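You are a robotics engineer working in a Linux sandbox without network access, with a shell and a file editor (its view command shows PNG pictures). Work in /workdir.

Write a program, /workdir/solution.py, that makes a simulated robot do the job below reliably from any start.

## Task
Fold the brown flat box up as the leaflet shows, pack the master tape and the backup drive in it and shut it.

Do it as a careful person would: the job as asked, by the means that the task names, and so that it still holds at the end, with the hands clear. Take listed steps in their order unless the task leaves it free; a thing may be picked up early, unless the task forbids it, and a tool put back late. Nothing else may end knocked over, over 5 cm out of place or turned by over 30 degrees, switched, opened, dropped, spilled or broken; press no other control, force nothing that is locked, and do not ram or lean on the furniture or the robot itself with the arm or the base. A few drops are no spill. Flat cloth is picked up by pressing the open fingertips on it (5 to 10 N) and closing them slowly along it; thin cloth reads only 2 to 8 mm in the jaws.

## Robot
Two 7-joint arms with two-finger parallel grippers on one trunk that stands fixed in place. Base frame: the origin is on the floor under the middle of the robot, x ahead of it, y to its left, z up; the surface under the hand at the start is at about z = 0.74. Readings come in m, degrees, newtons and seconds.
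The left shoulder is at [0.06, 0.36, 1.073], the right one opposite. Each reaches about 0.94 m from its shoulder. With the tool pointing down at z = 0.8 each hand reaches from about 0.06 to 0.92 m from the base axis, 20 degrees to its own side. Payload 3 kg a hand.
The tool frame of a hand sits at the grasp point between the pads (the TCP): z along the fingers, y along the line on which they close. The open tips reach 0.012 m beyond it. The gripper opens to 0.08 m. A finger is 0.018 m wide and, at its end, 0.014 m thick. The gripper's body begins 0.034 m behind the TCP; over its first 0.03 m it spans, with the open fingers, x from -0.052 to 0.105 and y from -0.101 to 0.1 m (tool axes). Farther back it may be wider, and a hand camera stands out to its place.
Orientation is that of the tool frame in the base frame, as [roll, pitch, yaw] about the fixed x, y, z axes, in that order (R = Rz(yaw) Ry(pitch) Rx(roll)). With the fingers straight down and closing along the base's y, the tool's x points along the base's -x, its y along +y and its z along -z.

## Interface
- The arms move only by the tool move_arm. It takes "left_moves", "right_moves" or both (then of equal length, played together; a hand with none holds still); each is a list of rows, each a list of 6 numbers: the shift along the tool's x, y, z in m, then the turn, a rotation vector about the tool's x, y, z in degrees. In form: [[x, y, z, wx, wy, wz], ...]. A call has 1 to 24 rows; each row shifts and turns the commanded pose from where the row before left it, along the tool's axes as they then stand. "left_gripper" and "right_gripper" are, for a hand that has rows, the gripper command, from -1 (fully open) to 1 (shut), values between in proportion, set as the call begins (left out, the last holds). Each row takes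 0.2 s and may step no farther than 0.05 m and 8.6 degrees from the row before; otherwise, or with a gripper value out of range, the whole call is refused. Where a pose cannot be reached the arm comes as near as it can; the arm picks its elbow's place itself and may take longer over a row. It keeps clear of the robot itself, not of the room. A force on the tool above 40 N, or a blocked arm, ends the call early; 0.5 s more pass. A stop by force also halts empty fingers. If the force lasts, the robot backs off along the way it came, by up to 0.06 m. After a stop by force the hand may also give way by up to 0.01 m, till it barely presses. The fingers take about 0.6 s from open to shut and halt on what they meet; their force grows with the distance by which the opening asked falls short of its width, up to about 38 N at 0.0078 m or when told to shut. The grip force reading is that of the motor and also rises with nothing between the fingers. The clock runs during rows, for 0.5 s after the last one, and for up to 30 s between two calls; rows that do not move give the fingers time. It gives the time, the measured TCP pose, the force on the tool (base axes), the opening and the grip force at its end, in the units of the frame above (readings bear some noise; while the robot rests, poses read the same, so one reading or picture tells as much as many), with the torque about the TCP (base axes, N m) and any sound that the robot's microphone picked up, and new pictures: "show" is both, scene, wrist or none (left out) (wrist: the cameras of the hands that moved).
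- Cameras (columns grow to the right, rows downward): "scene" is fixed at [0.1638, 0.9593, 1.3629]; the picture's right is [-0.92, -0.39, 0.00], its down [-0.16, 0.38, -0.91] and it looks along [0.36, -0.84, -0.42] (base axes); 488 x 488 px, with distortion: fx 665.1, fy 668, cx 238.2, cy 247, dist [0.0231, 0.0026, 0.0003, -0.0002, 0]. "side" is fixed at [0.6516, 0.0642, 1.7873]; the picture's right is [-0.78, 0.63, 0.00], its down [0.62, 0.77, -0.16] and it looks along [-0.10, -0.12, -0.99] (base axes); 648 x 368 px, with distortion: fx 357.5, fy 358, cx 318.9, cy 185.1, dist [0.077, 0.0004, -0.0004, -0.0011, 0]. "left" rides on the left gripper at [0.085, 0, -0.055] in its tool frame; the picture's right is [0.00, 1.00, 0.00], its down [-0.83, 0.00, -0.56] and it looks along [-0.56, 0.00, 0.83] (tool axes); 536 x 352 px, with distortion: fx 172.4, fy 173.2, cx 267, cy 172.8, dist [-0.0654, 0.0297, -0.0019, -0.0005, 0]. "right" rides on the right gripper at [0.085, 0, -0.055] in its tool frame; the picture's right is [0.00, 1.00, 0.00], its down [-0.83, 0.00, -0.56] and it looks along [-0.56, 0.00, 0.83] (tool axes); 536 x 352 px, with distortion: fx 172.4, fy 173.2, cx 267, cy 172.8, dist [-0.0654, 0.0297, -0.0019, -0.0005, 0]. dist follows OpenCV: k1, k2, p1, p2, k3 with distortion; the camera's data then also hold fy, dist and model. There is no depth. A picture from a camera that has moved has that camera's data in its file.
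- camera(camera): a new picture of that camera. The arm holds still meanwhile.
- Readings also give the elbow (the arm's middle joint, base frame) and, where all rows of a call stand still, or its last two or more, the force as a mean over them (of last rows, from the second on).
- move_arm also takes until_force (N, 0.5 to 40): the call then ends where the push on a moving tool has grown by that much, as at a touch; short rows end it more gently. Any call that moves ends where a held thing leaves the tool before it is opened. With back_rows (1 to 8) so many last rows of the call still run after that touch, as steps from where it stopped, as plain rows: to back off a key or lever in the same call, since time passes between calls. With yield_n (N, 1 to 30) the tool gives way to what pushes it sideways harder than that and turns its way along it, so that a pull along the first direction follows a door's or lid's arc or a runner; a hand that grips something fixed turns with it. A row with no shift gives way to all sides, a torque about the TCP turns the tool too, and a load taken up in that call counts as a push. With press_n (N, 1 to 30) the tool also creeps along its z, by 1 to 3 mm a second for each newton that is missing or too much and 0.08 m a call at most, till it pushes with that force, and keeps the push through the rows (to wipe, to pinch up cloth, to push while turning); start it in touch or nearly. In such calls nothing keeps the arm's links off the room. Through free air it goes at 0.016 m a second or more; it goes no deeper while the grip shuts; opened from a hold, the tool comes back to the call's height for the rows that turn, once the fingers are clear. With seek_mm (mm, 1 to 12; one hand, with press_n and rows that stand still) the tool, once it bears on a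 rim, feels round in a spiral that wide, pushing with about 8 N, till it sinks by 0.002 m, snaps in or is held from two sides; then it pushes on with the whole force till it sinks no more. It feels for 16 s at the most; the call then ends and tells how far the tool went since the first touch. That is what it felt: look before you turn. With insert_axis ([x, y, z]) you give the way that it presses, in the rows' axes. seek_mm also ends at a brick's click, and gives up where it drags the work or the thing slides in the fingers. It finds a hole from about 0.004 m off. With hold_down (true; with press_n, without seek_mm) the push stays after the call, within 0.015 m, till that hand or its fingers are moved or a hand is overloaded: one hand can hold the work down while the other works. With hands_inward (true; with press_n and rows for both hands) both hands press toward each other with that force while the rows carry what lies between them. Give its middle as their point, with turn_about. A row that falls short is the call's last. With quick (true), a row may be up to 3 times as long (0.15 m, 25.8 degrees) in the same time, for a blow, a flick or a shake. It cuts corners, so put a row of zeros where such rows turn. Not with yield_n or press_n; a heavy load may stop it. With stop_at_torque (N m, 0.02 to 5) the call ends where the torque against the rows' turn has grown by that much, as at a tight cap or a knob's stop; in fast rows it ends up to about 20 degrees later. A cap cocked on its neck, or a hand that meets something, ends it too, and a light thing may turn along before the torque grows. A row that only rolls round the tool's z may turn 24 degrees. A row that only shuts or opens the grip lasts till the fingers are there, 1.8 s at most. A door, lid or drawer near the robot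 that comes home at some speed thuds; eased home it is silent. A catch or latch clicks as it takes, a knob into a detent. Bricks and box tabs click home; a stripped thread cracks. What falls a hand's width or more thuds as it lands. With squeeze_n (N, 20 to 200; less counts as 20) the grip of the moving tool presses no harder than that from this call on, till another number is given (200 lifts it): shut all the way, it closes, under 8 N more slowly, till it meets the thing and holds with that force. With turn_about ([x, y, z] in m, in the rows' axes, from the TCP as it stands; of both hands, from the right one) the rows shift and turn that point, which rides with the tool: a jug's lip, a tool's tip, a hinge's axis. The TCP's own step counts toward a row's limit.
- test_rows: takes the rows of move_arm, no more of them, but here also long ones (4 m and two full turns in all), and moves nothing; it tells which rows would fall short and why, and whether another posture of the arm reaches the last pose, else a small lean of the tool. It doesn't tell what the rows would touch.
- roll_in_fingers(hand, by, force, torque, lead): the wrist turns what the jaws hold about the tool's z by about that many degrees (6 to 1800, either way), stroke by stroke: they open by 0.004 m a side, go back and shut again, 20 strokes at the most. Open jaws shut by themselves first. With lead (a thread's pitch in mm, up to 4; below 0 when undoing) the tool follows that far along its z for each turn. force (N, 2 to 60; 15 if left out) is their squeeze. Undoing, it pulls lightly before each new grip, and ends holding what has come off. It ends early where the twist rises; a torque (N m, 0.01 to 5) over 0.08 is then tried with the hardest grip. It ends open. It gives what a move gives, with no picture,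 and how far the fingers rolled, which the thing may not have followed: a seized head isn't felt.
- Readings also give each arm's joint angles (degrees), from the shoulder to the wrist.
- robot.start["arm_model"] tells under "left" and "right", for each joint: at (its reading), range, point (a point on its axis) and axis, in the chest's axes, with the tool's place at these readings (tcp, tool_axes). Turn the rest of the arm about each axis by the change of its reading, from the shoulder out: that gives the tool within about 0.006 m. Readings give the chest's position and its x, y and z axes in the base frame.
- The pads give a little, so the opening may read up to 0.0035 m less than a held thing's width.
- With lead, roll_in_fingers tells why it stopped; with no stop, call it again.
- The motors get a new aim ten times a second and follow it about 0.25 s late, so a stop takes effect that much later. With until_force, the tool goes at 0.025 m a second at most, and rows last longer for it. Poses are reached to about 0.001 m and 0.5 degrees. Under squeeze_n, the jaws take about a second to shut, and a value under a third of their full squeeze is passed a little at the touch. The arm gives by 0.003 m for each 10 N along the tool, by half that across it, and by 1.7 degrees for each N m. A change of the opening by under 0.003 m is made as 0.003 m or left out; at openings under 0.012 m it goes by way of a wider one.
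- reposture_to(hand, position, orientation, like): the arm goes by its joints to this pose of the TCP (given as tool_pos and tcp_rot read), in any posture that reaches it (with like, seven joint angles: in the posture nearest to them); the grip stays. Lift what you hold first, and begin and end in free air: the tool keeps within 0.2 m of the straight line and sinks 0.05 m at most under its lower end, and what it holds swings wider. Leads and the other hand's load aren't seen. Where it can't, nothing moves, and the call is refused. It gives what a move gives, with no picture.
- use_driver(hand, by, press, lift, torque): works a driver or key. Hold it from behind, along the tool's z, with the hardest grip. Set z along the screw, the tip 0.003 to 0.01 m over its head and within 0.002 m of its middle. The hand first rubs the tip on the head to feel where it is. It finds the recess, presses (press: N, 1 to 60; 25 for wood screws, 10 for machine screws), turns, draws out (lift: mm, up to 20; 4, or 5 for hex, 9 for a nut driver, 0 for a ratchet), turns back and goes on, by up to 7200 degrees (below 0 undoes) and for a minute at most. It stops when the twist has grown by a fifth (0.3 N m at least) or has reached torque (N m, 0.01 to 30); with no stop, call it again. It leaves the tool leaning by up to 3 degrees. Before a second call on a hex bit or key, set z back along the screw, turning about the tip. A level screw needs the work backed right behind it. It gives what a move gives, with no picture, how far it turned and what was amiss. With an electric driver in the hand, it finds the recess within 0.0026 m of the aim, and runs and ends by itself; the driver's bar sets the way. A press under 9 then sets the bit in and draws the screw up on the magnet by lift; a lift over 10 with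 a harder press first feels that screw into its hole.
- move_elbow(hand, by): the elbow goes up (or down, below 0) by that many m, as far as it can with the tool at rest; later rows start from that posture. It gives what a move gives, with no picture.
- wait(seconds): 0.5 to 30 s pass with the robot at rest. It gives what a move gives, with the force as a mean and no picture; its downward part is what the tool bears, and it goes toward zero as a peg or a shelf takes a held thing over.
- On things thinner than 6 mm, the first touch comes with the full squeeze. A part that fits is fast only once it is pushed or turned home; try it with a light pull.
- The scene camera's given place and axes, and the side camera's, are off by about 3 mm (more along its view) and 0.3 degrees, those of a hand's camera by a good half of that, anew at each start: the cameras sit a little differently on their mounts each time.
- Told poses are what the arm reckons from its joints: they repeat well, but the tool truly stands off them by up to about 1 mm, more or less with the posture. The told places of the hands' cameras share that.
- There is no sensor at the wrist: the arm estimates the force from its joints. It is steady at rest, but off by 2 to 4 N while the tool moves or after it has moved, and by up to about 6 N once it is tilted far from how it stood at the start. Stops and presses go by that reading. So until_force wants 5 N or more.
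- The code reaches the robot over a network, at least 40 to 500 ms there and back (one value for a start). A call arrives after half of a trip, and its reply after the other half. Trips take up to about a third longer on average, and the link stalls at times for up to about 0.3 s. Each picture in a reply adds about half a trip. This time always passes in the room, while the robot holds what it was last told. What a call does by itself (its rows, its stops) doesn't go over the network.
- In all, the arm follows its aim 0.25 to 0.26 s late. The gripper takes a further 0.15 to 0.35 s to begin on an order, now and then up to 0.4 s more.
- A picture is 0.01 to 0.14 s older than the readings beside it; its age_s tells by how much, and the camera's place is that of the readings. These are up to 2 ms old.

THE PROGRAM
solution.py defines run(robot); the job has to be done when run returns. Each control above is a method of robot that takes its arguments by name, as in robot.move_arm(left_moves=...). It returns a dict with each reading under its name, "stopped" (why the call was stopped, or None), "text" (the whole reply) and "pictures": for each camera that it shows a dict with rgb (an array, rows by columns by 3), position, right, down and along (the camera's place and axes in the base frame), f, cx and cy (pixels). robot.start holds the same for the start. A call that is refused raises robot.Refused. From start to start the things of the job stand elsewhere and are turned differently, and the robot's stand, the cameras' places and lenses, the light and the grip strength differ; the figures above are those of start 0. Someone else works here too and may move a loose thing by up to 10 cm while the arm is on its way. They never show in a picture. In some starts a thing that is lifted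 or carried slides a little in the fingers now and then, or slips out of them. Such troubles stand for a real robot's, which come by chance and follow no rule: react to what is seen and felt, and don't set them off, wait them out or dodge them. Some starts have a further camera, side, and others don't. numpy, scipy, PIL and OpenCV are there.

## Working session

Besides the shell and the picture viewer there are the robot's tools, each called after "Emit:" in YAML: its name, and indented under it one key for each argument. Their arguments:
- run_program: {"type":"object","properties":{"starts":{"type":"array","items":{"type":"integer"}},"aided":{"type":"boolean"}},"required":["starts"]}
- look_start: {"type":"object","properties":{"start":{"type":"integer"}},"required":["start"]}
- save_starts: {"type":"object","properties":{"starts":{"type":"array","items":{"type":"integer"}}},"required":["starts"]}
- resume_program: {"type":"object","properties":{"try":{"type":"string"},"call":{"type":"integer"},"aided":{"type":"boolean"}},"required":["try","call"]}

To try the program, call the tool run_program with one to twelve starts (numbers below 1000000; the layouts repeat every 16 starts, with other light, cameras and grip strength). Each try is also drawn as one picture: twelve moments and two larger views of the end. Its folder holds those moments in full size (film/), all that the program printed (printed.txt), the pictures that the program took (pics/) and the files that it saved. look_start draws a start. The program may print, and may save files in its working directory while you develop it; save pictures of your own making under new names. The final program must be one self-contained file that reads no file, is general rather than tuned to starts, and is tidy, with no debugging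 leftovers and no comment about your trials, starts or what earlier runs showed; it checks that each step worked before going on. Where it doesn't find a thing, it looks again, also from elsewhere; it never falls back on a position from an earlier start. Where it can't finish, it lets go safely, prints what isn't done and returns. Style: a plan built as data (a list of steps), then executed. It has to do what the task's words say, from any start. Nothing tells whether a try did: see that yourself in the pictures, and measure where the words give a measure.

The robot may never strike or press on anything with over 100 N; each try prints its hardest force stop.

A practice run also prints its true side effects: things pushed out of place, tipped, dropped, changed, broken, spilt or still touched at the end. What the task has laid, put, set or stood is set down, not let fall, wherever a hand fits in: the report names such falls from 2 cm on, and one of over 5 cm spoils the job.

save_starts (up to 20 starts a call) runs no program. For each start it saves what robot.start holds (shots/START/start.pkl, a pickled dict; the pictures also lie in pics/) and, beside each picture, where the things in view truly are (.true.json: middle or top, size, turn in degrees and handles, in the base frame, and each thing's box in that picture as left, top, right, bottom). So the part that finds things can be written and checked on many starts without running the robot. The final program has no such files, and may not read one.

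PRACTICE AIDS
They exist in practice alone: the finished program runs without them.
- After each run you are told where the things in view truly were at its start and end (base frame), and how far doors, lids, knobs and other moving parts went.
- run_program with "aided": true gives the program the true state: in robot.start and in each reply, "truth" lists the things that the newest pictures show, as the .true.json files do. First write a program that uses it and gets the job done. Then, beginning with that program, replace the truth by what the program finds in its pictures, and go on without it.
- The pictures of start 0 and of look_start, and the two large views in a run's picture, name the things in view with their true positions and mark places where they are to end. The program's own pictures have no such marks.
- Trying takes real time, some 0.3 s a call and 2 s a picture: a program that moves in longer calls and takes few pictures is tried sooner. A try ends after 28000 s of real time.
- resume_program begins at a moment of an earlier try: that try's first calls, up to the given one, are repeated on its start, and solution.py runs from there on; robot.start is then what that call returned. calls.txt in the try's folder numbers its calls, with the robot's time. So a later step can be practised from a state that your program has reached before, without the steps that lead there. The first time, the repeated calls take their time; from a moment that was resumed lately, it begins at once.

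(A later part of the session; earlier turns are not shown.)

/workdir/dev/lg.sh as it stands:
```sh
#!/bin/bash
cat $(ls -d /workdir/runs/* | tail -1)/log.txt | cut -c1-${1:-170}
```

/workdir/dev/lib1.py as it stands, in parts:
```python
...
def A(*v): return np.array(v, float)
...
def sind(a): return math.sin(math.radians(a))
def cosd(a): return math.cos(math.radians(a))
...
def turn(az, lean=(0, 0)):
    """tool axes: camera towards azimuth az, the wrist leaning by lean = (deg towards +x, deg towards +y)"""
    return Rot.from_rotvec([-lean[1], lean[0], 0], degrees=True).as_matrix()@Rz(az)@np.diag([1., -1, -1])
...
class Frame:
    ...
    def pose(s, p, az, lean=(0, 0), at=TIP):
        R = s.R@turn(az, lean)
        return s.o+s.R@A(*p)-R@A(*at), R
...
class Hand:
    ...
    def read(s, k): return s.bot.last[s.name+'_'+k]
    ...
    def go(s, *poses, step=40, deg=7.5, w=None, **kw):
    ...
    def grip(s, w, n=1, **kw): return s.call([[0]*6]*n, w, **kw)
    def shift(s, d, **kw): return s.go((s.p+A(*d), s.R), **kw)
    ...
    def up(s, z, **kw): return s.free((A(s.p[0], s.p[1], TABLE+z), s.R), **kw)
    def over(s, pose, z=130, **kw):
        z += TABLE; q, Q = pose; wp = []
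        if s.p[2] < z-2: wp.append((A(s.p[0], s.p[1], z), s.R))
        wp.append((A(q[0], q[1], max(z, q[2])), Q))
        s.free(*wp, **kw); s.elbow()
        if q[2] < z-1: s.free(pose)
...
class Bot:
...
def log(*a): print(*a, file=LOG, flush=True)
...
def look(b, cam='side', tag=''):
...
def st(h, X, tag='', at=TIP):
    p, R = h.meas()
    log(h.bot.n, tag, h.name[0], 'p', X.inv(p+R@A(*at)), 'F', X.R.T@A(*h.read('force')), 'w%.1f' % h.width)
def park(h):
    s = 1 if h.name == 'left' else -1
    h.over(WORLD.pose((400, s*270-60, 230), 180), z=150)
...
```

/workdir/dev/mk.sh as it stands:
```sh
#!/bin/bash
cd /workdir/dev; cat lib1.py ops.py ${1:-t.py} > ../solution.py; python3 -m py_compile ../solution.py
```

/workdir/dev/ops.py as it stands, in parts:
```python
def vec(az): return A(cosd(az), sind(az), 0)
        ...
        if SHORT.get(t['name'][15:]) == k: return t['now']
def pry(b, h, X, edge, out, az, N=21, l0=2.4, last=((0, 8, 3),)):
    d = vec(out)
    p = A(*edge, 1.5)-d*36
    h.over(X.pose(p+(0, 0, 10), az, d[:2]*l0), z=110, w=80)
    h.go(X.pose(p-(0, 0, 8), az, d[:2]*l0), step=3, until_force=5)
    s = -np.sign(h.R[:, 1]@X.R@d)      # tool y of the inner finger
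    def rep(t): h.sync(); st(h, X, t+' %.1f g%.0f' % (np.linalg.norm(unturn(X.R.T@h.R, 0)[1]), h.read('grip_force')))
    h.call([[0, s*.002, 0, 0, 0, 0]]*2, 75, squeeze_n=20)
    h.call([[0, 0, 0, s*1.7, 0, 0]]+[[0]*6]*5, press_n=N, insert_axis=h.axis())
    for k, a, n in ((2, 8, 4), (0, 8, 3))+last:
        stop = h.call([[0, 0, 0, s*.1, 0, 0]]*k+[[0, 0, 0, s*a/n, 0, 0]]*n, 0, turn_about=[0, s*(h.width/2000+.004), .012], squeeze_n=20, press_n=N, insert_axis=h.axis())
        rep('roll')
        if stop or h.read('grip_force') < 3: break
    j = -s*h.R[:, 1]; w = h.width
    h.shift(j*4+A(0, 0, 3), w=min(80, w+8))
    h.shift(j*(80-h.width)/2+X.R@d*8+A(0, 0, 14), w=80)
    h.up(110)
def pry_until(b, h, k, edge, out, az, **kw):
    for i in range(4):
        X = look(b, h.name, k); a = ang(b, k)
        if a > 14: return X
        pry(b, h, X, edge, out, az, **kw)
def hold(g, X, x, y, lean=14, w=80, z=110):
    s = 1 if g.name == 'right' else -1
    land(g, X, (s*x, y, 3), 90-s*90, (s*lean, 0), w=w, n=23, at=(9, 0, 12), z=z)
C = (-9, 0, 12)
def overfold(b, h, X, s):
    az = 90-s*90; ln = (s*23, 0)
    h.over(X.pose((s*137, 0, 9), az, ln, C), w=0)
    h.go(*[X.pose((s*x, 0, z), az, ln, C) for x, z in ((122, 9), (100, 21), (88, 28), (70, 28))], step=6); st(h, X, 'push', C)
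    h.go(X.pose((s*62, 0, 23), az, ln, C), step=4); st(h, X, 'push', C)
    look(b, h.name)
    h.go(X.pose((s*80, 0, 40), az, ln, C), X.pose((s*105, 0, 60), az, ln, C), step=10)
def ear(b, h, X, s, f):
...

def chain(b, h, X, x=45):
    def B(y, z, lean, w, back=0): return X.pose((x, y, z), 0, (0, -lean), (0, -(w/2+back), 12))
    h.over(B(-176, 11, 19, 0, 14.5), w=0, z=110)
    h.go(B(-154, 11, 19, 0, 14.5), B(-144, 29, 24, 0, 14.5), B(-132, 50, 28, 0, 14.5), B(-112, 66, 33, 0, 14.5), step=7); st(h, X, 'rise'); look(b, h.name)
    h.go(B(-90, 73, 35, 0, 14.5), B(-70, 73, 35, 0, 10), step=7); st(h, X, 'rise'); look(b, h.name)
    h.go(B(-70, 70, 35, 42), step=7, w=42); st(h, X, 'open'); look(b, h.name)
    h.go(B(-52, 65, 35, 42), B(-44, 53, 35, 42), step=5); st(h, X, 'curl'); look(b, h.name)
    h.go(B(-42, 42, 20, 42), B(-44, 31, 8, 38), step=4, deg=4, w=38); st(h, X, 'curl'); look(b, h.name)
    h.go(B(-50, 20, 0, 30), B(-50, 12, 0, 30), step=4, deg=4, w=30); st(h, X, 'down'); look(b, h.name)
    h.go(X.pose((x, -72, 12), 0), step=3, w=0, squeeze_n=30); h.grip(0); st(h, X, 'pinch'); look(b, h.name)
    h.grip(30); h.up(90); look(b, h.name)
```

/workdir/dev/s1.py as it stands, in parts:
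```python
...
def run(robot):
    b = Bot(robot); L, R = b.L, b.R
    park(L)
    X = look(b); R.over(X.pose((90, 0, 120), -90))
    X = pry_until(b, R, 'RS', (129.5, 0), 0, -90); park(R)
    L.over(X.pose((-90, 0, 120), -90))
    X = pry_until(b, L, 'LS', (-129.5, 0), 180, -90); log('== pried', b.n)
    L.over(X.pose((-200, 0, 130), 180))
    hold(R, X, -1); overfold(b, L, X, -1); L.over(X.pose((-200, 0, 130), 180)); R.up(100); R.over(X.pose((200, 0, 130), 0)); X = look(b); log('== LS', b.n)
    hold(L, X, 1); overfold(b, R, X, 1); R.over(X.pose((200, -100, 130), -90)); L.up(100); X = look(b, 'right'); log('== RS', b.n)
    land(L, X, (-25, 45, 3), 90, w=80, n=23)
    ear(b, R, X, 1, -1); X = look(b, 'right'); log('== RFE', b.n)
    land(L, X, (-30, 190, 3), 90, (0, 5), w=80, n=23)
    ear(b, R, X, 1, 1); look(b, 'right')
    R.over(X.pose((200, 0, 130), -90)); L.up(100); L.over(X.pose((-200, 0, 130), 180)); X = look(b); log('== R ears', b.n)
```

```bash
cd /workdir/dev; python3 - <<'E'
s=open('ops.py').read()
s=s.replace("""    h.shift(j*4+A(0, 0, 3), w=min(80, w+8))
    h.shift(j*(80-h.width)/2+X.R@d*8+A(0, 0, 14), w=80)
    h.up(110)
""","""    h.shift(j*4+A(0, 0, 9), w=min(80, w+8), step=5)
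    h.go((h.p+X.R@d*12+A(0, 0, 10), h.R), (h.p+X.R@d*16+A(0, 0, 80), h.R), step=15)
""")
i=s.index('def overfold'); j=s.index('def ear')
s=s[:i]+'''def overfold(b, h, X, s, y=-20):
    def P(x, z, ln=23): return X.pose((s*x, y, z), 90-s*90, (s*ln, 0), C)
    h.over(P(137, 9), w=0, z=100)
    h.go(P(122, 9), P(100, 21), P(88, 28), P(70, 28), P(58, 23), step=6); st(h, X, 'push', C)
    h.go(P(51, 15, 14), P(48, 7, 8), step=3, deg=4); st(h, X, 'push', C)
    look(b, h.name)
    h.go(P(54, 24, 14), P(72, 42, 14), P(100, 65, 14), step=10)
'''+s[j:]
s=s.replace("lean=14, w=80, z=110","lean=12, w=80, z=110")
i=s.index('def chain')
s=s[:i]+'''def chain(b, h, X, x=45):
    def B(y, z, lean, w, back=0): return X.pose((x, y, z), 0, (0, -lean), (0, -(w/2+back), 12))
    h.over(B(-174, 12, 21, 0, 14.5), w=0, z=110)
    h.go(B(-152, 12, 21, 0, 14.5), B(-142, 29, 24, 0, 14.5), B(-128, 48, 28, 0, 14.5), B(-108, 63, 33, 0, 14.5), step=7); st(h, X, 'rise'); look(b, h.name)
    h.go(B(-86, 70, 35, 0, 14.5), B(-66, 70, 35, 0, 10), step=7); st(h, X, 'rise'); look(b, h.name)
    h.go(B(-66, 67, 35, 42), step=7, w=42); st(h, X, 'open'); look(b, h.name)
    for a in ((-52, 62, 35, 42), (-45, 53, 35, 42), (-43, 42, 20, 42), (-44, 31, 8, 38), (-50, 20, 0, 30), (-50, 12, 0, 30)):
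        ok = h.go(B(*a), step=4, deg=4, w=a[3]); st(h, X, 'curl'); look(b, h.name)
        if not ok or h.read('force')[2] > 22: return
    h.go(X.pose((x, -72, 12), 0), step=3, w=0, squeeze_n=30); h.grip(0); st(h, X, 'pinch'); look(b, h.name)
    h.grip(30); h.up(90); look(b, h.name)
'''
open('ops.py','w').write(s)
E
cat > t.py <<'E'
def run(robot):
    b = Bot(robot); L, R = b.L, b.R
    X = look(b, 'left'); L.over(X.pose((-200, 0, 100), 180), z=100)
    hold(R, X, 45, 20); overfold(b, L, X, -1); X = look(b, 'left'); R.over(X.pose((200, 0, 100), 0), z=100); log('== LS', b.n)
    hold(L, X, 45, 20); overfold(b, R, X, 1); X = look(b, 'right'); log('== RS', b.n)
    L.up(100); L.over(X.pose((-150, -100, 110), -90), z=100)
    hold(R, X, 58, 22)
    ear(b, L, X, -1, -1); X = look(b, 'left'); log('== LFE', b.n)
    L.over(X.pose((-150, 100, 90), -90), z=90)
    hold(R, X, 58, -22, z=20)
    ear(b, L, X, -1, 1); X = look(b, 'left')
    L.over(X.pose((-150, 100, 110), 180)); R.over(X.pose((150, -100, 110), -90)); log('== L ears', b.n)
    hold(L, X, 58, 160)
    ear(b, R, X, 1, -1); X = look(b, 'right'); log('== RFE', b.n)
    ear(b, R, X, 1, 1); X = look(b, 'right'); log('== RBE', b.n)
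    R.over(X.pose((100, -130, 110), 0)); L.over(X.pose((-150, 100, 130), 180)); R.over(X.pose((0, -130, 110), 0), z=110); log('== ears', b.n)
    X = look(b, 'right')
    pry(b, R, X, (0, -166.5), -90, 0, last=((0, 8, 3), (0, 6, 3))); X = look(b, 'right'); log('== pry', b.n)
    R.over(X.pose((45, -180, 110), 0, (0, -22)))
    hold(L, X, 58, 90); X = look(b, 'left'); log('== held', b.n)
    chain(b, R, X)
E
./mk.sh
```

```text
(no output)
```

Emit:
resume_program:
  try: "023_start0"
  call: 49
  aided: true

```text
start 0: the program ran to its end; ended at 272 s after 155 calls; force stops 4, the hardest at 53 N; side effects: masters box is still touched; masters box inner is still touched; masters box left back ear is still touched; picture: runs/032_start0/film.png
truly, at the start (base frame, m): brown flat box middle [0.578, -0.058, 0.741], turned -84.0 degrees; master tape middle [0.588, 0.163, 0.748], turned -59.0 degrees; brown flat box inside top [0.58, -0.058, 0.743], turned -84.0 degrees; backup drive middle [0.759, 0.183, 0.749], turned 74.0 degrees; brown strip knob middle [0.618, 0.326, 0.749], turned -80.0 degrees; orange fader cap middle [0.618, 0.378, 0.748], turned -105.0 degrees; yellow key cap middle [0.678, 0.326, 0.747], turned -78.0 degrees; purple strip knob middle [0.558, 0.378, 0.749], turned -110.0 degrees; white strip knob middle [0.678, 0.378, 0.749], turned -65.0 degrees; red key cap middle [0.618, 0.43, 0.747], turned -78.0 degrees; brown strip knob middle [0.558, 0.43, 0.749], turned -125.0 degrees; green strip knob middle [0.678, 0.43, 0.749], turned -45.0 degrees; brown flat box right side middle [0.59, -0.166, 0.741], turned to 0.0 degrees (shut 90.0, open 0.0); brown flat box right back ear middle [0.687, -0.154, 0.741], turned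 to 0.0 degrees (shut 90.0, open 0.0); brown flat box right front ear middle [0.49, -0.177, 0.741], turned to -0.0 degrees (shut 90.0, open 0.0); brown flat box back wall middle [0.676, -0.047, 0.741], turned to -0.0 degrees (shut 90.0, open 0.0)
truly, at the end (base frame, m): brown flat box middle [0.617, 0.001, 0.742], turned -93.0 degrees; master tape middle [0.587, 0.164, 0.748], turned -60.0 degrees; brown flat box inside top [0.619, 0.001, 0.744], turned -93.0 degrees; backup drive middle [0.759, 0.184, 0.749], turned 75.0 degrees; brown flat box left back ear middle [0.692, 0.067, 0.769], turned to 92.9 degrees (shut 90.0, open 0.0); brown flat box right front ear middle [0.551, -0.065, 0.771], turned to 111.7 degrees (shut 90.0, open 0.0); brown flat box wall top middle [0.544, 0.005, 0.789], turned to 19.8 degrees (shut 90.0, open 0.0); brown flat box inner wall middle [0.567, 0.004, 0.795], turned to 58.0 degrees (shut 90.0, open 0.0); brown flat box back wall middle [0.715, -0.003, 0.741], turned to 1.0 degrees (shut 90.0, open 0.0); brown flat box front wall middle [0.542, 0.005, 0.765], turned to 92.9 degrees (shut 90.0, open 0.0); brown flat box right side middle [0.613, -0.092, 0.763], turned to 71.5 degrees (shut 90.0, open 0.0); brown flat box left side middle [0.621, 0.094, 0.763], turned to 74.5 degrees (shut 90.0, open 0.0); brown flat box left lid wing middle [0.815, 0.091, 0.742], turned to 0.2 degrees (shut 90.0, open 0.0); brown flat box lid middle [0.808, -0.007, 0.742], turned to -0.3 degrees (shut 90.0, open 0.0); brown flat box right back ear middle [0.71, -0.098, 0.761], turned to -5.1 degrees (shut 90.0, open 0.0); brown flat box left front ear middle [0.525, 0.111, 0.761], turned to -29.1 degrees (shut 90.0, open 0.0)
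truly, parts that move: brown flat box right side turns from 90 (shut) to 0 (open) degrees: 0 at the start, 0 to 157.8 on the way, 71.5 at the end; brown flat box right back ear turns from 90 (shut) to 0 (open) degrees: 0 at the start, -68.2 to 8.9 on the way, -5.1 at the end; brown flat box right front ear turns from 90 (shut) to 0 (open) degrees: -0 at the start, -61 to 111.7 on the way, 111.7 at the end; brown flat box back wall turns from 90 (shut) to 0 (open) degrees: -0 at the start, -1.5 to 7.7 on the way, 1 at the end; brown flat box left side turns from 90 (shut) to 0 (open) degrees: 0.3 at the start, 0 to 158.5 on the way, 74.5 at the end; brown flat box left back ear turns from 90 (shut) to 0 (open) degrees: 0.3 at the start, -70.6 to 172 on the way, 92.9 at the end; brown flat box front wall turns from 90 (shut) to 0 (open) degrees: 0.1 at the start, -12.9 to 92.9 on the way, 92.9 at the end; brown flat box lid turns from 90 (shut) to 0 (open) degrees: -0 at the start, -1 to 1 on the way, -0.3 at the end
```

```bash
/workdir/dev/lg.sh 400 | grep -v ' ear [lr] '
```

```text
LOOK 1  box 512 -46 y-87 t0 LS=18 RS=19
  ELB left 3 4 -> 45 0.0 [-0.3  0.5 -0.5]
  ELB right 5 -14 -> 46 0.0 [0.1 0.3 0.4]
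10 land r p [44.9 19.6  2.9] F [ 3.5 -6.4 23.1] w80.1
13 push l p [-62.9 -19.4  23.1] F [-16.1  -2.2   4.1] w0.0
14 push l p [-54.2 -18.8  14.1] F [-26.3  -4.   22.5] w0.0
LOOK 15  box 513 -48 y-87 t0 LS=158 LFE=-63 RS=19 LBE=-71
LOOK 17  box 513 -48 y-87 t0 LS=83 RS=19 LFE=-29 LBE=-33
== LS 18
24 land l p [-46.   19.2   2.3] F [-4.8 -3.9 22.9] w79.4
27 push r p [ 62.6 -19.3  23.8] F [13.2 -2.7  3.6] w0.0
28 push r p [ 54.6 -18.4  14.9] F [20.4 -4.2 21. ] w0.0
LOOK 29  box 514 -46 y-87 t0 RS=158 LS=83 RFE=-61 LBE=-33 RBE=-68 LFE=-29
LOOK 31  box 514 -46 y-87 t0 LS=83 RS=81 RFE=-28 LBE=-33 RBE=-32 LFE=-29
== RS 31
  ELB left 34 27 -> 45 0.0 [-0.1 -0.4  0.3]
40 land r p [57.8 23.   3. ] F [-0.  -2.2 23.1] w79.8
  OFF left 43 6.4 1.0 4.1
  STOP left 44 stopped in row 3 (left hand): the force on the tool passed its limit at 53 N (the readings are from after the stop); the commanded pose is now the mea
49 pinch l p [-83.4 -35.7  24.8] F [ 2.8  0.8 15.5] w0.0
LOOK 50  box 607 -14 y-81 t1 LFE=-2 RFE=-21 FW=1 WT=1 RS=79 LS=137 RBE=-32 BW=-1 LBE=-25 LID=-1
LOOK 54  box 612 -27 y-79 t0 RFE=-21 LFE=-12 WT=1 RS=79 LS=83 RBE=-32 LBE=-25
== LFE 54
61 land r p [ 57.8 -21.9   2.9] F [ 2.8 -6.1 23.4] w79.8
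69 pinch l p [-84.7  39.6  21.3] F [ 1.9 -1.4  0.4] w8.8
LOOK 70  box 612 -26 y-79 t0 LBE=172 LS=89 RS=80 RFE=-21 WT=1 RBE=-32 LFE=-12
LOOK 73  box 613 -26 y-79 t0 RS=80 LBE=93 LS=77 RFE=-21 WT=1 RBE=-32 LFE=-12
  ELB right 77 21 -> 45 0.0 [0.  0.3 0.5]
== L ears 78
  ELB left 81 68 -> 48 0.0 [ 0.5 -0.5  0. ]
86 land l p [-58.  161.2   2.3] F [-6.  -5.2 20.8] w80.1
  STOP right 90 stopped in row 6 (left hand): the force on the tool passed its limit at 40 N (the readings are from after the stop); the commanded pose is now the mea
94 pinch r p [ 86.6 -36.9  21.6] F [-0.7 -0.4  0.5] w0.0
LOOK 95  box 659 -5 y-76 t0 RFE=62 LBE=115 RS=85 LW=1 WT=1 IW=1 LS=78 RBE=-31
LOOK 98  box 659 -1 y-77 t0 RFE=38 LBE=116 LW=1 RS=82 WT=1 LS=78 IW=1 RBE=-31
== RFE 98
  STOP right 101 stopped in row 2 (right hand): the force on the tool passed its limit at 40 N (the readings are from after the stop); the commanded pose is now the me
107 pinch r p [81.7 40.8 28.5] F [-4.2 -0.5 10.2] w0.0
LOOK 108  box 601 -5 y-93 t1 RBE=-1 LW=1 BW=1 LBE=98 RS=135 LS=70 FW=-1
LOOK 111  box 598 3 y-94 t0 RBE=-5 LBE=95 RS=82 LS=72 RFE=13 FW=-1 LFE=-12
== RBE 111
== ears 116
LOOK 117  box 599 3 y-94 t0 IW=1 FW=-1 RFE=13 LBE=92 LFE=-12 LS=73 RS=81
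123 roll 5.7 g17 r p [  -1.5 -125.8    7.1] F [ 6.5 -4.5 20.9] w72.1
124 roll 13.5 g17 r p [  -1.8 -124.1   12.7] F [ 4.4 -4.  24.6] w70.3
125 roll 22.3 g17 r p [  -1.9 -122.    19. ] F [ 7.6 -2.6 31.1] w62.6
126 roll 29.0 g15 r p [  -1.7 -122.4   22.8] F [ 6.  -5.4 30.3] w52.8
LOOK 129  box 611 2 y-94 t0 IW=20 WT=2 RFE=14 LBE=92 LFE=-12 LS=73 RS=77
== pry 129
140 land l p [-58.   91.2   2.3] F [-1.9 -3.5 20.8] w80.1
LOOK 141  box 612 2 y-94 t0 LBE=92 LS=76 IW=20 RFE=14 WT=2 RBE=-5 RS=77
== held 141
144 rise r p [  45.6 -121.8   55.3] F [-1.2 -4.2 -2.1] w0.0
LOOK 145  box 617 2 y-93 t0 LBE=91 IW=49 WT=15 RFE=46 FW=32 LS=77 RS=57 RBE=-5 LFE=-15
146 rise r p [ 44.9 -75.3  65.1] F [ 0.9 -1.8 -0.1] w0.0
LOOK 147  box 617 2 y-93 t0 LBE=91 IW=53 RFE=79 WT=15 FW=68 LS=76 RS=64 RBE=-5 LFE=-21
148 open r p [ 45.3 -83.7  55.6] F [ 0.4 -1.6 -0.3] w41.6
LOOK 149  box 617 2 y-93 t0 LBE=91 RFE=82 WT=13 IW=53 FW=74 LS=76 RS=65 RBE=-5 LFE=-23
150 curl r p [ 45.8 -70.5  51.9] F [ 0.8 -5.4  2.3] w41.6
LOOK 151  box 617 2 y-93 t0 LBE=92 RFE=93 WT=16 IW=55 FW=83 LS=76 RS=67 RBE=-5 LFE=-27
152 curl r p [ 45.8 -65.   48.5] F [  5.4 -10.5  14.6] w42.3
LOOK 153  box 617 2 y-93 t0 LBE=92 RFE=101 WT=18 IW=56 BW=1 FW=87 RS=68 LS=76 RBE=-5 LFE=-28
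154 curl r p [ 46.1 -61.6  49.4] F [ 7.4 -6.7 30.2] w42.7
LOOK 155  box 617 1 y-93 t1 LBE=93 RFE=111 WT=20 IW=58 BW=1 FW=93 RS=71 LS=75 RBE=-5 LFE=-29
```

```bash
cd /workdir/dev; python3 - <<'E'
s=open('ops.py').read()
i=s.index('def overfold'); j=s.index('def chain')
s=s[:i]+'''def overfold(b, h, X, hinge, out, az, L=43, end=168, l1=20):
    d = vec(out); sy = -np.sign(turn(az)[:, 1]@d); at = (0, sy*14.5, 12); rho = L-9
    def P(r, z, ln): return X.pose(A(*hinge, z)+d*r, az, d[:2]*ln, at)
    def arc(t): return P(rho*cosd(t)+1.5*sind(t), 1.5+rho*sind(t)-1.5*cosd(t), 15+(l1-15)*min(1, t/110))
    h.over(P(L+7, 9.5, 15), w=0, z=80)
    h.go(P(rho-1, 9.5, 15), *[arc(t) for t in range(35, 140, 15)], step=7); st(h, X, 'push', at)
    for t in (150, 160, end):
        h.go(arc(t), step=3); st(h, X, 'push', at); look(b, h.name)
    h.go(*[arc(t) for t in (150, 125, 100)], P(14, L+14, l1), step=12)
def ear(b, h, X, s, f):
    az = -90; k = 1 if f < 0 else .9
    def B(x, r, w, z=22): return X.pose((s*(x+7.25+w/2), f*(73+r*k), z), az)
    h.over(B(131, 36, 52), w=52, z=75)
    for pts in (((112, 43), (96, 46), (72, 38)), ((55, 13), (52, -2)), ((57, -18), (63, -30))):
        if not h.go(*[B(x, r, 52) for x, r in pts], step=7): raise SystemExit
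        st(h, X, 'ear')
    h.go(B(65, -37, 30), step=5, w=30); st(h, X, 'ear')
    h.go(B(78, -37, 0), w=0, squeeze_n=20); h.grip(0); st(h, X, 'pinch')
    look(b, h.name)
    h.grip(24); h.up(80)
'''+s[j:]
s=s.replace("if a > 14: return X","if a > 20: return X").replace("last=((0, 8, 3),))","last=((0, 8, 3), (0, 6, 3)))")
open('ops.py','w').write(s)
s=open('t.py').read()
i=s.index("    X = look(b, 'left'); L.over"); j=s.index("    L.up(100); L.over(X.pose((-150, -100")
s=s[:i]+'''    park(L)
    X = look(b); R.over(X.pose((90, 0, 120), -90))
    X = pry_until(b, R, 'RS', (129.5, 0), 0, -90); R.over(X.pose((200, 0, 120), 0))
    L.over(X.pose((-90, 0, 120), -90))
    X = pry_until(b, L, 'LS', (-129.5, 0), 180, -90); log('== pried', b.n)
    L.over(X.pose((-160, -35, 90), -90), z=90)
    hold(R, X, 58, 22); overfold(b, L, X, (-86.5, -35), 180, -90); X = look(b, 'left'); R.over(X.pose((160, -35, 100), -90), z=100); L.over(X.pose((-120, 22, 100), 180), z=100); log('== LS', b.n)
    hold(L, X, 58, 22); overfold(b, R, X, (86.5, -35), 0, -90); X = look(b, 'right'); R.over(X.pose((160, 22, 100), 0), z=100); log('== RS', b.n)
'''+s[j:]
open('t.py','w').write(s)
E
./mk.sh
```

```text
(no output)
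```

Emit:
resume_program:
  try: "018_start0"
  call: 9
  aided: true

```text
start 0: the program ran to its end; ended at 268 s after 195 calls; force stops 3, the hardest at 49 N; side effects: masters box inner is still touched; masters box left back ear is still touched; picture: runs/033_start0/film.png
truly, at the start (base frame, m): brown flat box middle [0.578, -0.058, 0.741], turned -84.0 degrees; master tape middle [0.588, 0.163, 0.748], turned -59.0 degrees; brown flat box inside top [0.58, -0.058, 0.743], turned -84.0 degrees; backup drive middle [0.759, 0.183, 0.749], turned 74.0 degrees; brown strip knob middle [0.618, 0.326, 0.749], turned -80.0 degrees; orange fader cap middle [0.618, 0.378, 0.748], turned -105.0 degrees; yellow key cap middle [0.678, 0.326, 0.747], turned -78.0 degrees; purple strip knob middle [0.558, 0.378, 0.749], turned -110.0 degrees; white strip knob middle [0.678, 0.378, 0.749], turned -65.0 degrees; red key cap middle [0.618, 0.43, 0.747], turned -78.0 degrees; brown strip knob middle [0.558, 0.43, 0.749], turned -125.0 degrees; green strip knob middle [0.678, 0.43, 0.749], turned -45.0 degrees; brown flat box right side middle [0.59, -0.166, 0.741], turned to 0.0 degrees (shut 90.0, open 0.0); brown flat box right back ear middle [0.687, -0.154, 0.741], turned to 0.0 degrees (shut 90.0, open 0.0); brown flat box right front ear middle [0.49, -0.177, 0.741], turned to -0.0 degrees (shut 90.0, open 0.0); brown flat box back wall middle [0.676, -0.047, 0.741], turned to -0.0 degrees (shut 90.0, open 0.0)
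truly, at the end (base frame, m): brown flat box middle [0.545, -0.045, 0.741], turned -89.0 degrees; master tape middle [0.588, 0.163, 0.748], turned -59.0 degrees; backup drive middle [0.759, 0.183, 0.749], turned 74.0 degrees; brown flat box left back ear middle [0.617, 0.025, 0.769], turned to 90.8 degrees (shut 90.0, open 0.0); brown flat box wall top middle [0.476, -0.046, 0.787], turned to 16.2 degrees (shut 90.0, open 0.0); brown flat box inner wall middle [0.498, -0.046, 0.79], turned to 67.0 degrees (shut 90.0, open 0.0); brown flat box back wall middle [0.643, -0.044, 0.741], turned to 0.1 degrees (shut 90.0, open 0.0); brown flat box front wall middle [0.471, -0.046, 0.763], turned to 98.2 degrees (shut 90.0, open 0.0); brown flat box right front ear middle [0.446, -0.154, 0.745], turned to 0.1 degrees (shut 90.0, open 0.0); brown flat box left side middle [0.544, 0.047, 0.762], turned to 74.7 degrees (shut 90.0, open 0.0); brown flat box right side middle [0.546, -0.153, 0.745], turned to 10.6 degrees (shut 90.0, open 0.0); brown flat box left lid wing middle [0.738, 0.056, 0.742], turned to 0.3 degrees (shut 90.0, open 0.0); brown flat box lid middle [0.736, -0.043, 0.742], turned to -0.0 degrees (shut 90.0, open 0.0); brown flat box left front ear middle [0.489, 0.027, 0.768], turned to 131.9 degrees (shut 90.0, open 0.0); brown flat box right back ear middle [0.644, -0.151, 0.745], turned to 0.1 degrees (shut 90.0, open 0.0); brown flat box right lid wing middle [0.74, -0.141, 0.742], turned to 0.1 degrees (shut 90.0, open 0.0)
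truly, parts that move: brown flat box right side turns from 90 (shut) to 0 (open) degrees: 0 at the start, -0.1 to 45.2 on the way, 10.6 at the end; brown flat box right back ear turns from 90 (shut) to 0 (open) degrees: 0 at the start, 0 to 0.2 on the way, 0.1 at the end; brown flat box right front ear turns from 90 (shut) to 0 (open) degrees: -0 at the start, -0 to 0.1 on the way, 0.1 at the end; brown flat box back wall turns from 90 (shut) to 0 (open) degrees: -0 at the start, -0.4 to 0.2 on the way, 0.1 at the end; brown flat box left side turns from 90 (shut) to 0 (open) degrees: 0.3 at the start, 0.2 to 150.5 on the way, 74.7 at the end; brown flat box left back ear turns from 90 (shut) to 0 (open) degrees: 0.3 at the start, -40.5 to 172 on the way, 90.8 at the end; brown flat box front wall turns from 90 (shut) to 0 (open) degrees: 0.1 at the start, -0.3 to 98.7 on the way, 98.2 at the end; brown flat box lid turns from 90 (shut) to 0 (open) degrees: -0 at the start, -0.2 to 0.1 on the way, -0 at the end
```

```bash
/workdir/dev/lg.sh 300 | grep -v ' ear [lr] ' | sed 's/ t0//'
```

```text
  ELB left 2 -5 -> 48 0.0 [0.2 0.1 0.5]
LOOK 3  box 510 -46 y-88
  ELB right 5 1 -> 44 0.0 [0.2 0.  0.9]
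LOOK 6 RS box 510 -46 y-88
12 roll 5.5 g17 r p [88.6  1.   6.9] F [ 4.9 -3.  18.9] w72.4
13 roll 13.8 g18 r p [86.6  0.9 12.7] F [ 7.7 -2.3 26.3] w70.0
14 roll 22.5 g18 r p [84.4  1.2 19.3] F [ 6.  -3.1 32.1] w62.3
15 roll 29.0 g0 r p [83.1  0.4 16.9] F [-3.5 -0.5  6.4] w29.7
LOOK 18 RS box 511 -37 y-89 RS=22
LOOK 21 LS box 511 -37 y-89 RS=22
27 roll 5.5 g17 l p [-88.1   0.4   6.2] F [-5.8 -4.8 18.4] w72.8
28 roll 13.4 g18 l p [-86.2   0.7  11.8] F [-5.3 -5.  26.5] w70.7
29 roll 22.2 g15 l p [-84.1   1.1  18.5] F [-3.4 -1.8 26.8] w62.3
30 roll 29.1 g13 l p [-84.9   1.4  22.1] F [-6.  -2.8 24.7] w52.2
  STOP left 31 stopped in row 3 (left hand): the force on the tool passed its limit at 40 N (the readings are from after the stop); the commanded pose is now the mea
LOOK 33 LS box 514 -53 y-88 LS=23 RS=22
== pried 33
  ELB left 35 29 -> 50 0.0 [0.2 0.  0.5]
41 land r p [58.5 22.4  3. ] F [ 3.5 -3.6 20.7] w80.1
44 push l p [-68.6 -35.3  33. ] F [-3.7  1.2  5.6] w0.0
45 push l p [-58.8 -35.4  24.4] F [-7.2  0.1  9.9] w0.0
LOOK 46  box 514 -53 y-88 LS=140 RS=22 LFE=-10 LBE=-10
47 push l p [-56.2 -35.3  21.2] F [-8.1 -1.1 14.7] w0.0
LOOK 48  box 514 -53 y-88 LS=145 RS=22 LFE=-24 LBE=-23
49 push l p [-54.5 -35.3  18.8] F [-8.1 -0.5 18.4] w0.0
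LOOK 50  box 514 -53 y-88 LS=150 RS=22 LFE=-41 LBE=-40
LOOK 52  box 514 -53 y-88 RS=22 LS=80 LFE=-21 LBE=-21
== LS 54
  ELB left 56 66 -> 46 0.0 [-0.2 -0.3 -0.4]
61 land l p [-57.5  22.1   2.2] F [-4.8 -3.5 22.7] w80.1
  STOP right 63 stopped in row 2 (right hand): the force on the tool passed its limit at 40 N (the readings are from after the stop); the commanded pose is now the me
64 push r p [ 67.4 -34.7  30.5] F [ 1.1 -1.  -2.4] w33.9
65 push r p [ 58.  -34.9  21.1] F [2.5 0.4 2.3] w34.3
LOOK 66  box 516 -46 y-89 RS=5 LS=80 LBE=-21 LFE=-21
67 push r p [ 56.3 -34.4  17.7] F [ 5.7 -2.2  9.1] w33.9
LOOK 68  box 517 -44 y-89 LS=80 LBE=-21 LFE=-21
69 push r p [ 55.6 -34.2  16.5] F [ 9.3 -3.7 18.1] w33.9
LOOK 70  box 517 -44 y-89 LS=80 LBE=-21 LFE=-21
LOOK 72  box 517 -44 y-89 LS=80 RS=10 LBE=-21 LFE=-21
== RS 73
  ELB left 77 16 -> 47 0.0 [ 0.   0.4 -0.4]
82 land r p [57.7 22.6  3.1] F [ 4.  -4.3 21. ] w80.1
90 pinch l p [-84.4 -36.6  21.9] F [2.5 0.7 0.3] w9.1
LOOK 91  box 518 -44 y-89 LFE=172 LS=88 RS=10 LBE=-21
LOOK 94  box 518 -44 y-89 RS=10 LFE=95 LS=76 LBE=-21
== LFE 94
99 land r p [ 58.3 -22.2   2.9] F [ 3.6 -4.4 20.8] w80.1
108 pinch l p [-84.5  39.7  22.6] F [2.5 1.  0.2] w8.4
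LOOK 109  box 518 -44 y-89 LBE=172 LS=89 RS=10 LFE=94
LOOK 112  box 518 -44 y-89 RS=10 LBE=93 LS=76 LFE=94
  ELB right 116 31 -> 45 0.0 [ 0.4  0.  -0.1]
== L ears 117
  ELB left 119 70 -> 47 0.0 [-0.1  0.3 -0.2]
125 land l p [-58.2 160.7   2.3] F [-3.3 -3.1 21.5] w80.1
133 pinch r p [ 85.6 -36.8  22.5] F [0.2 0.1 0.8] w0.0
LOOK 134  box 518 -45 y-89 RS=10 LBE=92 LFE=94
LOOK 137  box 518 -45 y-89 RS=10 LBE=92
== RFE 137
145 pinch r p [86.  40.8 21.9] F [ 1.  -0.3 -1.3] w0.0
LOOK 146  box 518 -45 y-89 RS=10 LBE=92 LS=76
LOOK 150  box 518 -45 y-89 RS=10 LBE=92 LS=76 LFE=94
== RBE 150
== ears 154
LOOK 155  box 517 -44 y-89 LFE=94 LBE=92 LS=76 RS=10
162 roll 5.9 g17 r p [  -1.1 -126.     7.3] F [ 3.3 -3.2 20.1] w71.7
163 roll 13.5 g19 r p [  -1.3 -124.3   12.6] F [ 3.6 -6.  27.5] w70.0
164 roll 23.0 g17 r p [  -2.  -125.2   18.8] F [  4.8 -10.6  28. ] w56.0
165 roll 29.4 g13 r p [  -2.2 -123.7   21.8] F [ 1.9 -8.2 25.2] w47.6
LOOK 168  box 540 -45 y-89 IW=20 WT=1 LFE=94 LBE=91 LS=76 RS=10
== pry 168
178 land l p [-58.1  90.5   2.2] F [-6.2 -4.7 22. ] w79.8
LOOK 179  box 541 -46 y-89 LBE=91 LS=76 IW=20 WT=1 LFE=94
== held 179
182 rise r p [  45.7 -121.9   55.6] F [ 0.5 -4.  -0.8] w0.0
LOOK 183  box 545 -46 y-89 LBE=91 IW=50 WT=13 FW=34 LS=76 LFE=94 RS=10
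184 rise r p [ 45.8 -74.6  64.4] F [ 1.2 -2.4  0.3] w0.0
LOOK 185  box 545 -46 y-89 LBE=91 IW=53 WT=12 FW=73 LS=76 LFE=94 RS=10
186 open r p [ 46.  -84.   55.4] F [ 1.8 -1.1  2.4] w42.3
LOOK 187  box 545 -46 y-89 LBE=91 WT=8 IW=46 FW=82 LS=76 LFE=94 RS=10
188 curl r p [ 45.9 -70.2  50.6] F [ 0.5 -2.2  0.2] w42.3
LOOK 189  box 545 -46 y-89 LBE=91 WT=9 IW=46 FW=94 LS=76 RS=10 LFE=106
190 curl r p [ 46.  -63.2  42.7] F [ 0.9 -2.6  2.5] w42.7
LOOK 191  box 545 -46 y-89 LBE=91 WT=14 IW=60 FW=98 LS=76 RS=10 LFE=132
192 curl r p [ 45.9 -64.   42.2] F [ 3.7 -4.8 20.2] w42.7
LOOK 193  box 545 -46 y-89 LBE=91 WT=15 IW=71 FW=99 LS=76 RS=10 LFE=137
  STOP right 194 stopped in row 3 (right hand): the force on the tool passed its limit at 49 N (the readings are from after the stop); the commanded pose is now the me
194 curl r p [ 45.  -61.4  46.1] F [-2.1 -1.4  5. ] w37.8
LOOK 195  box 545 -45 y-89 LBE=91 WT=16 IW=67 FW=98 LS=75 RS=11 LFE=132
```

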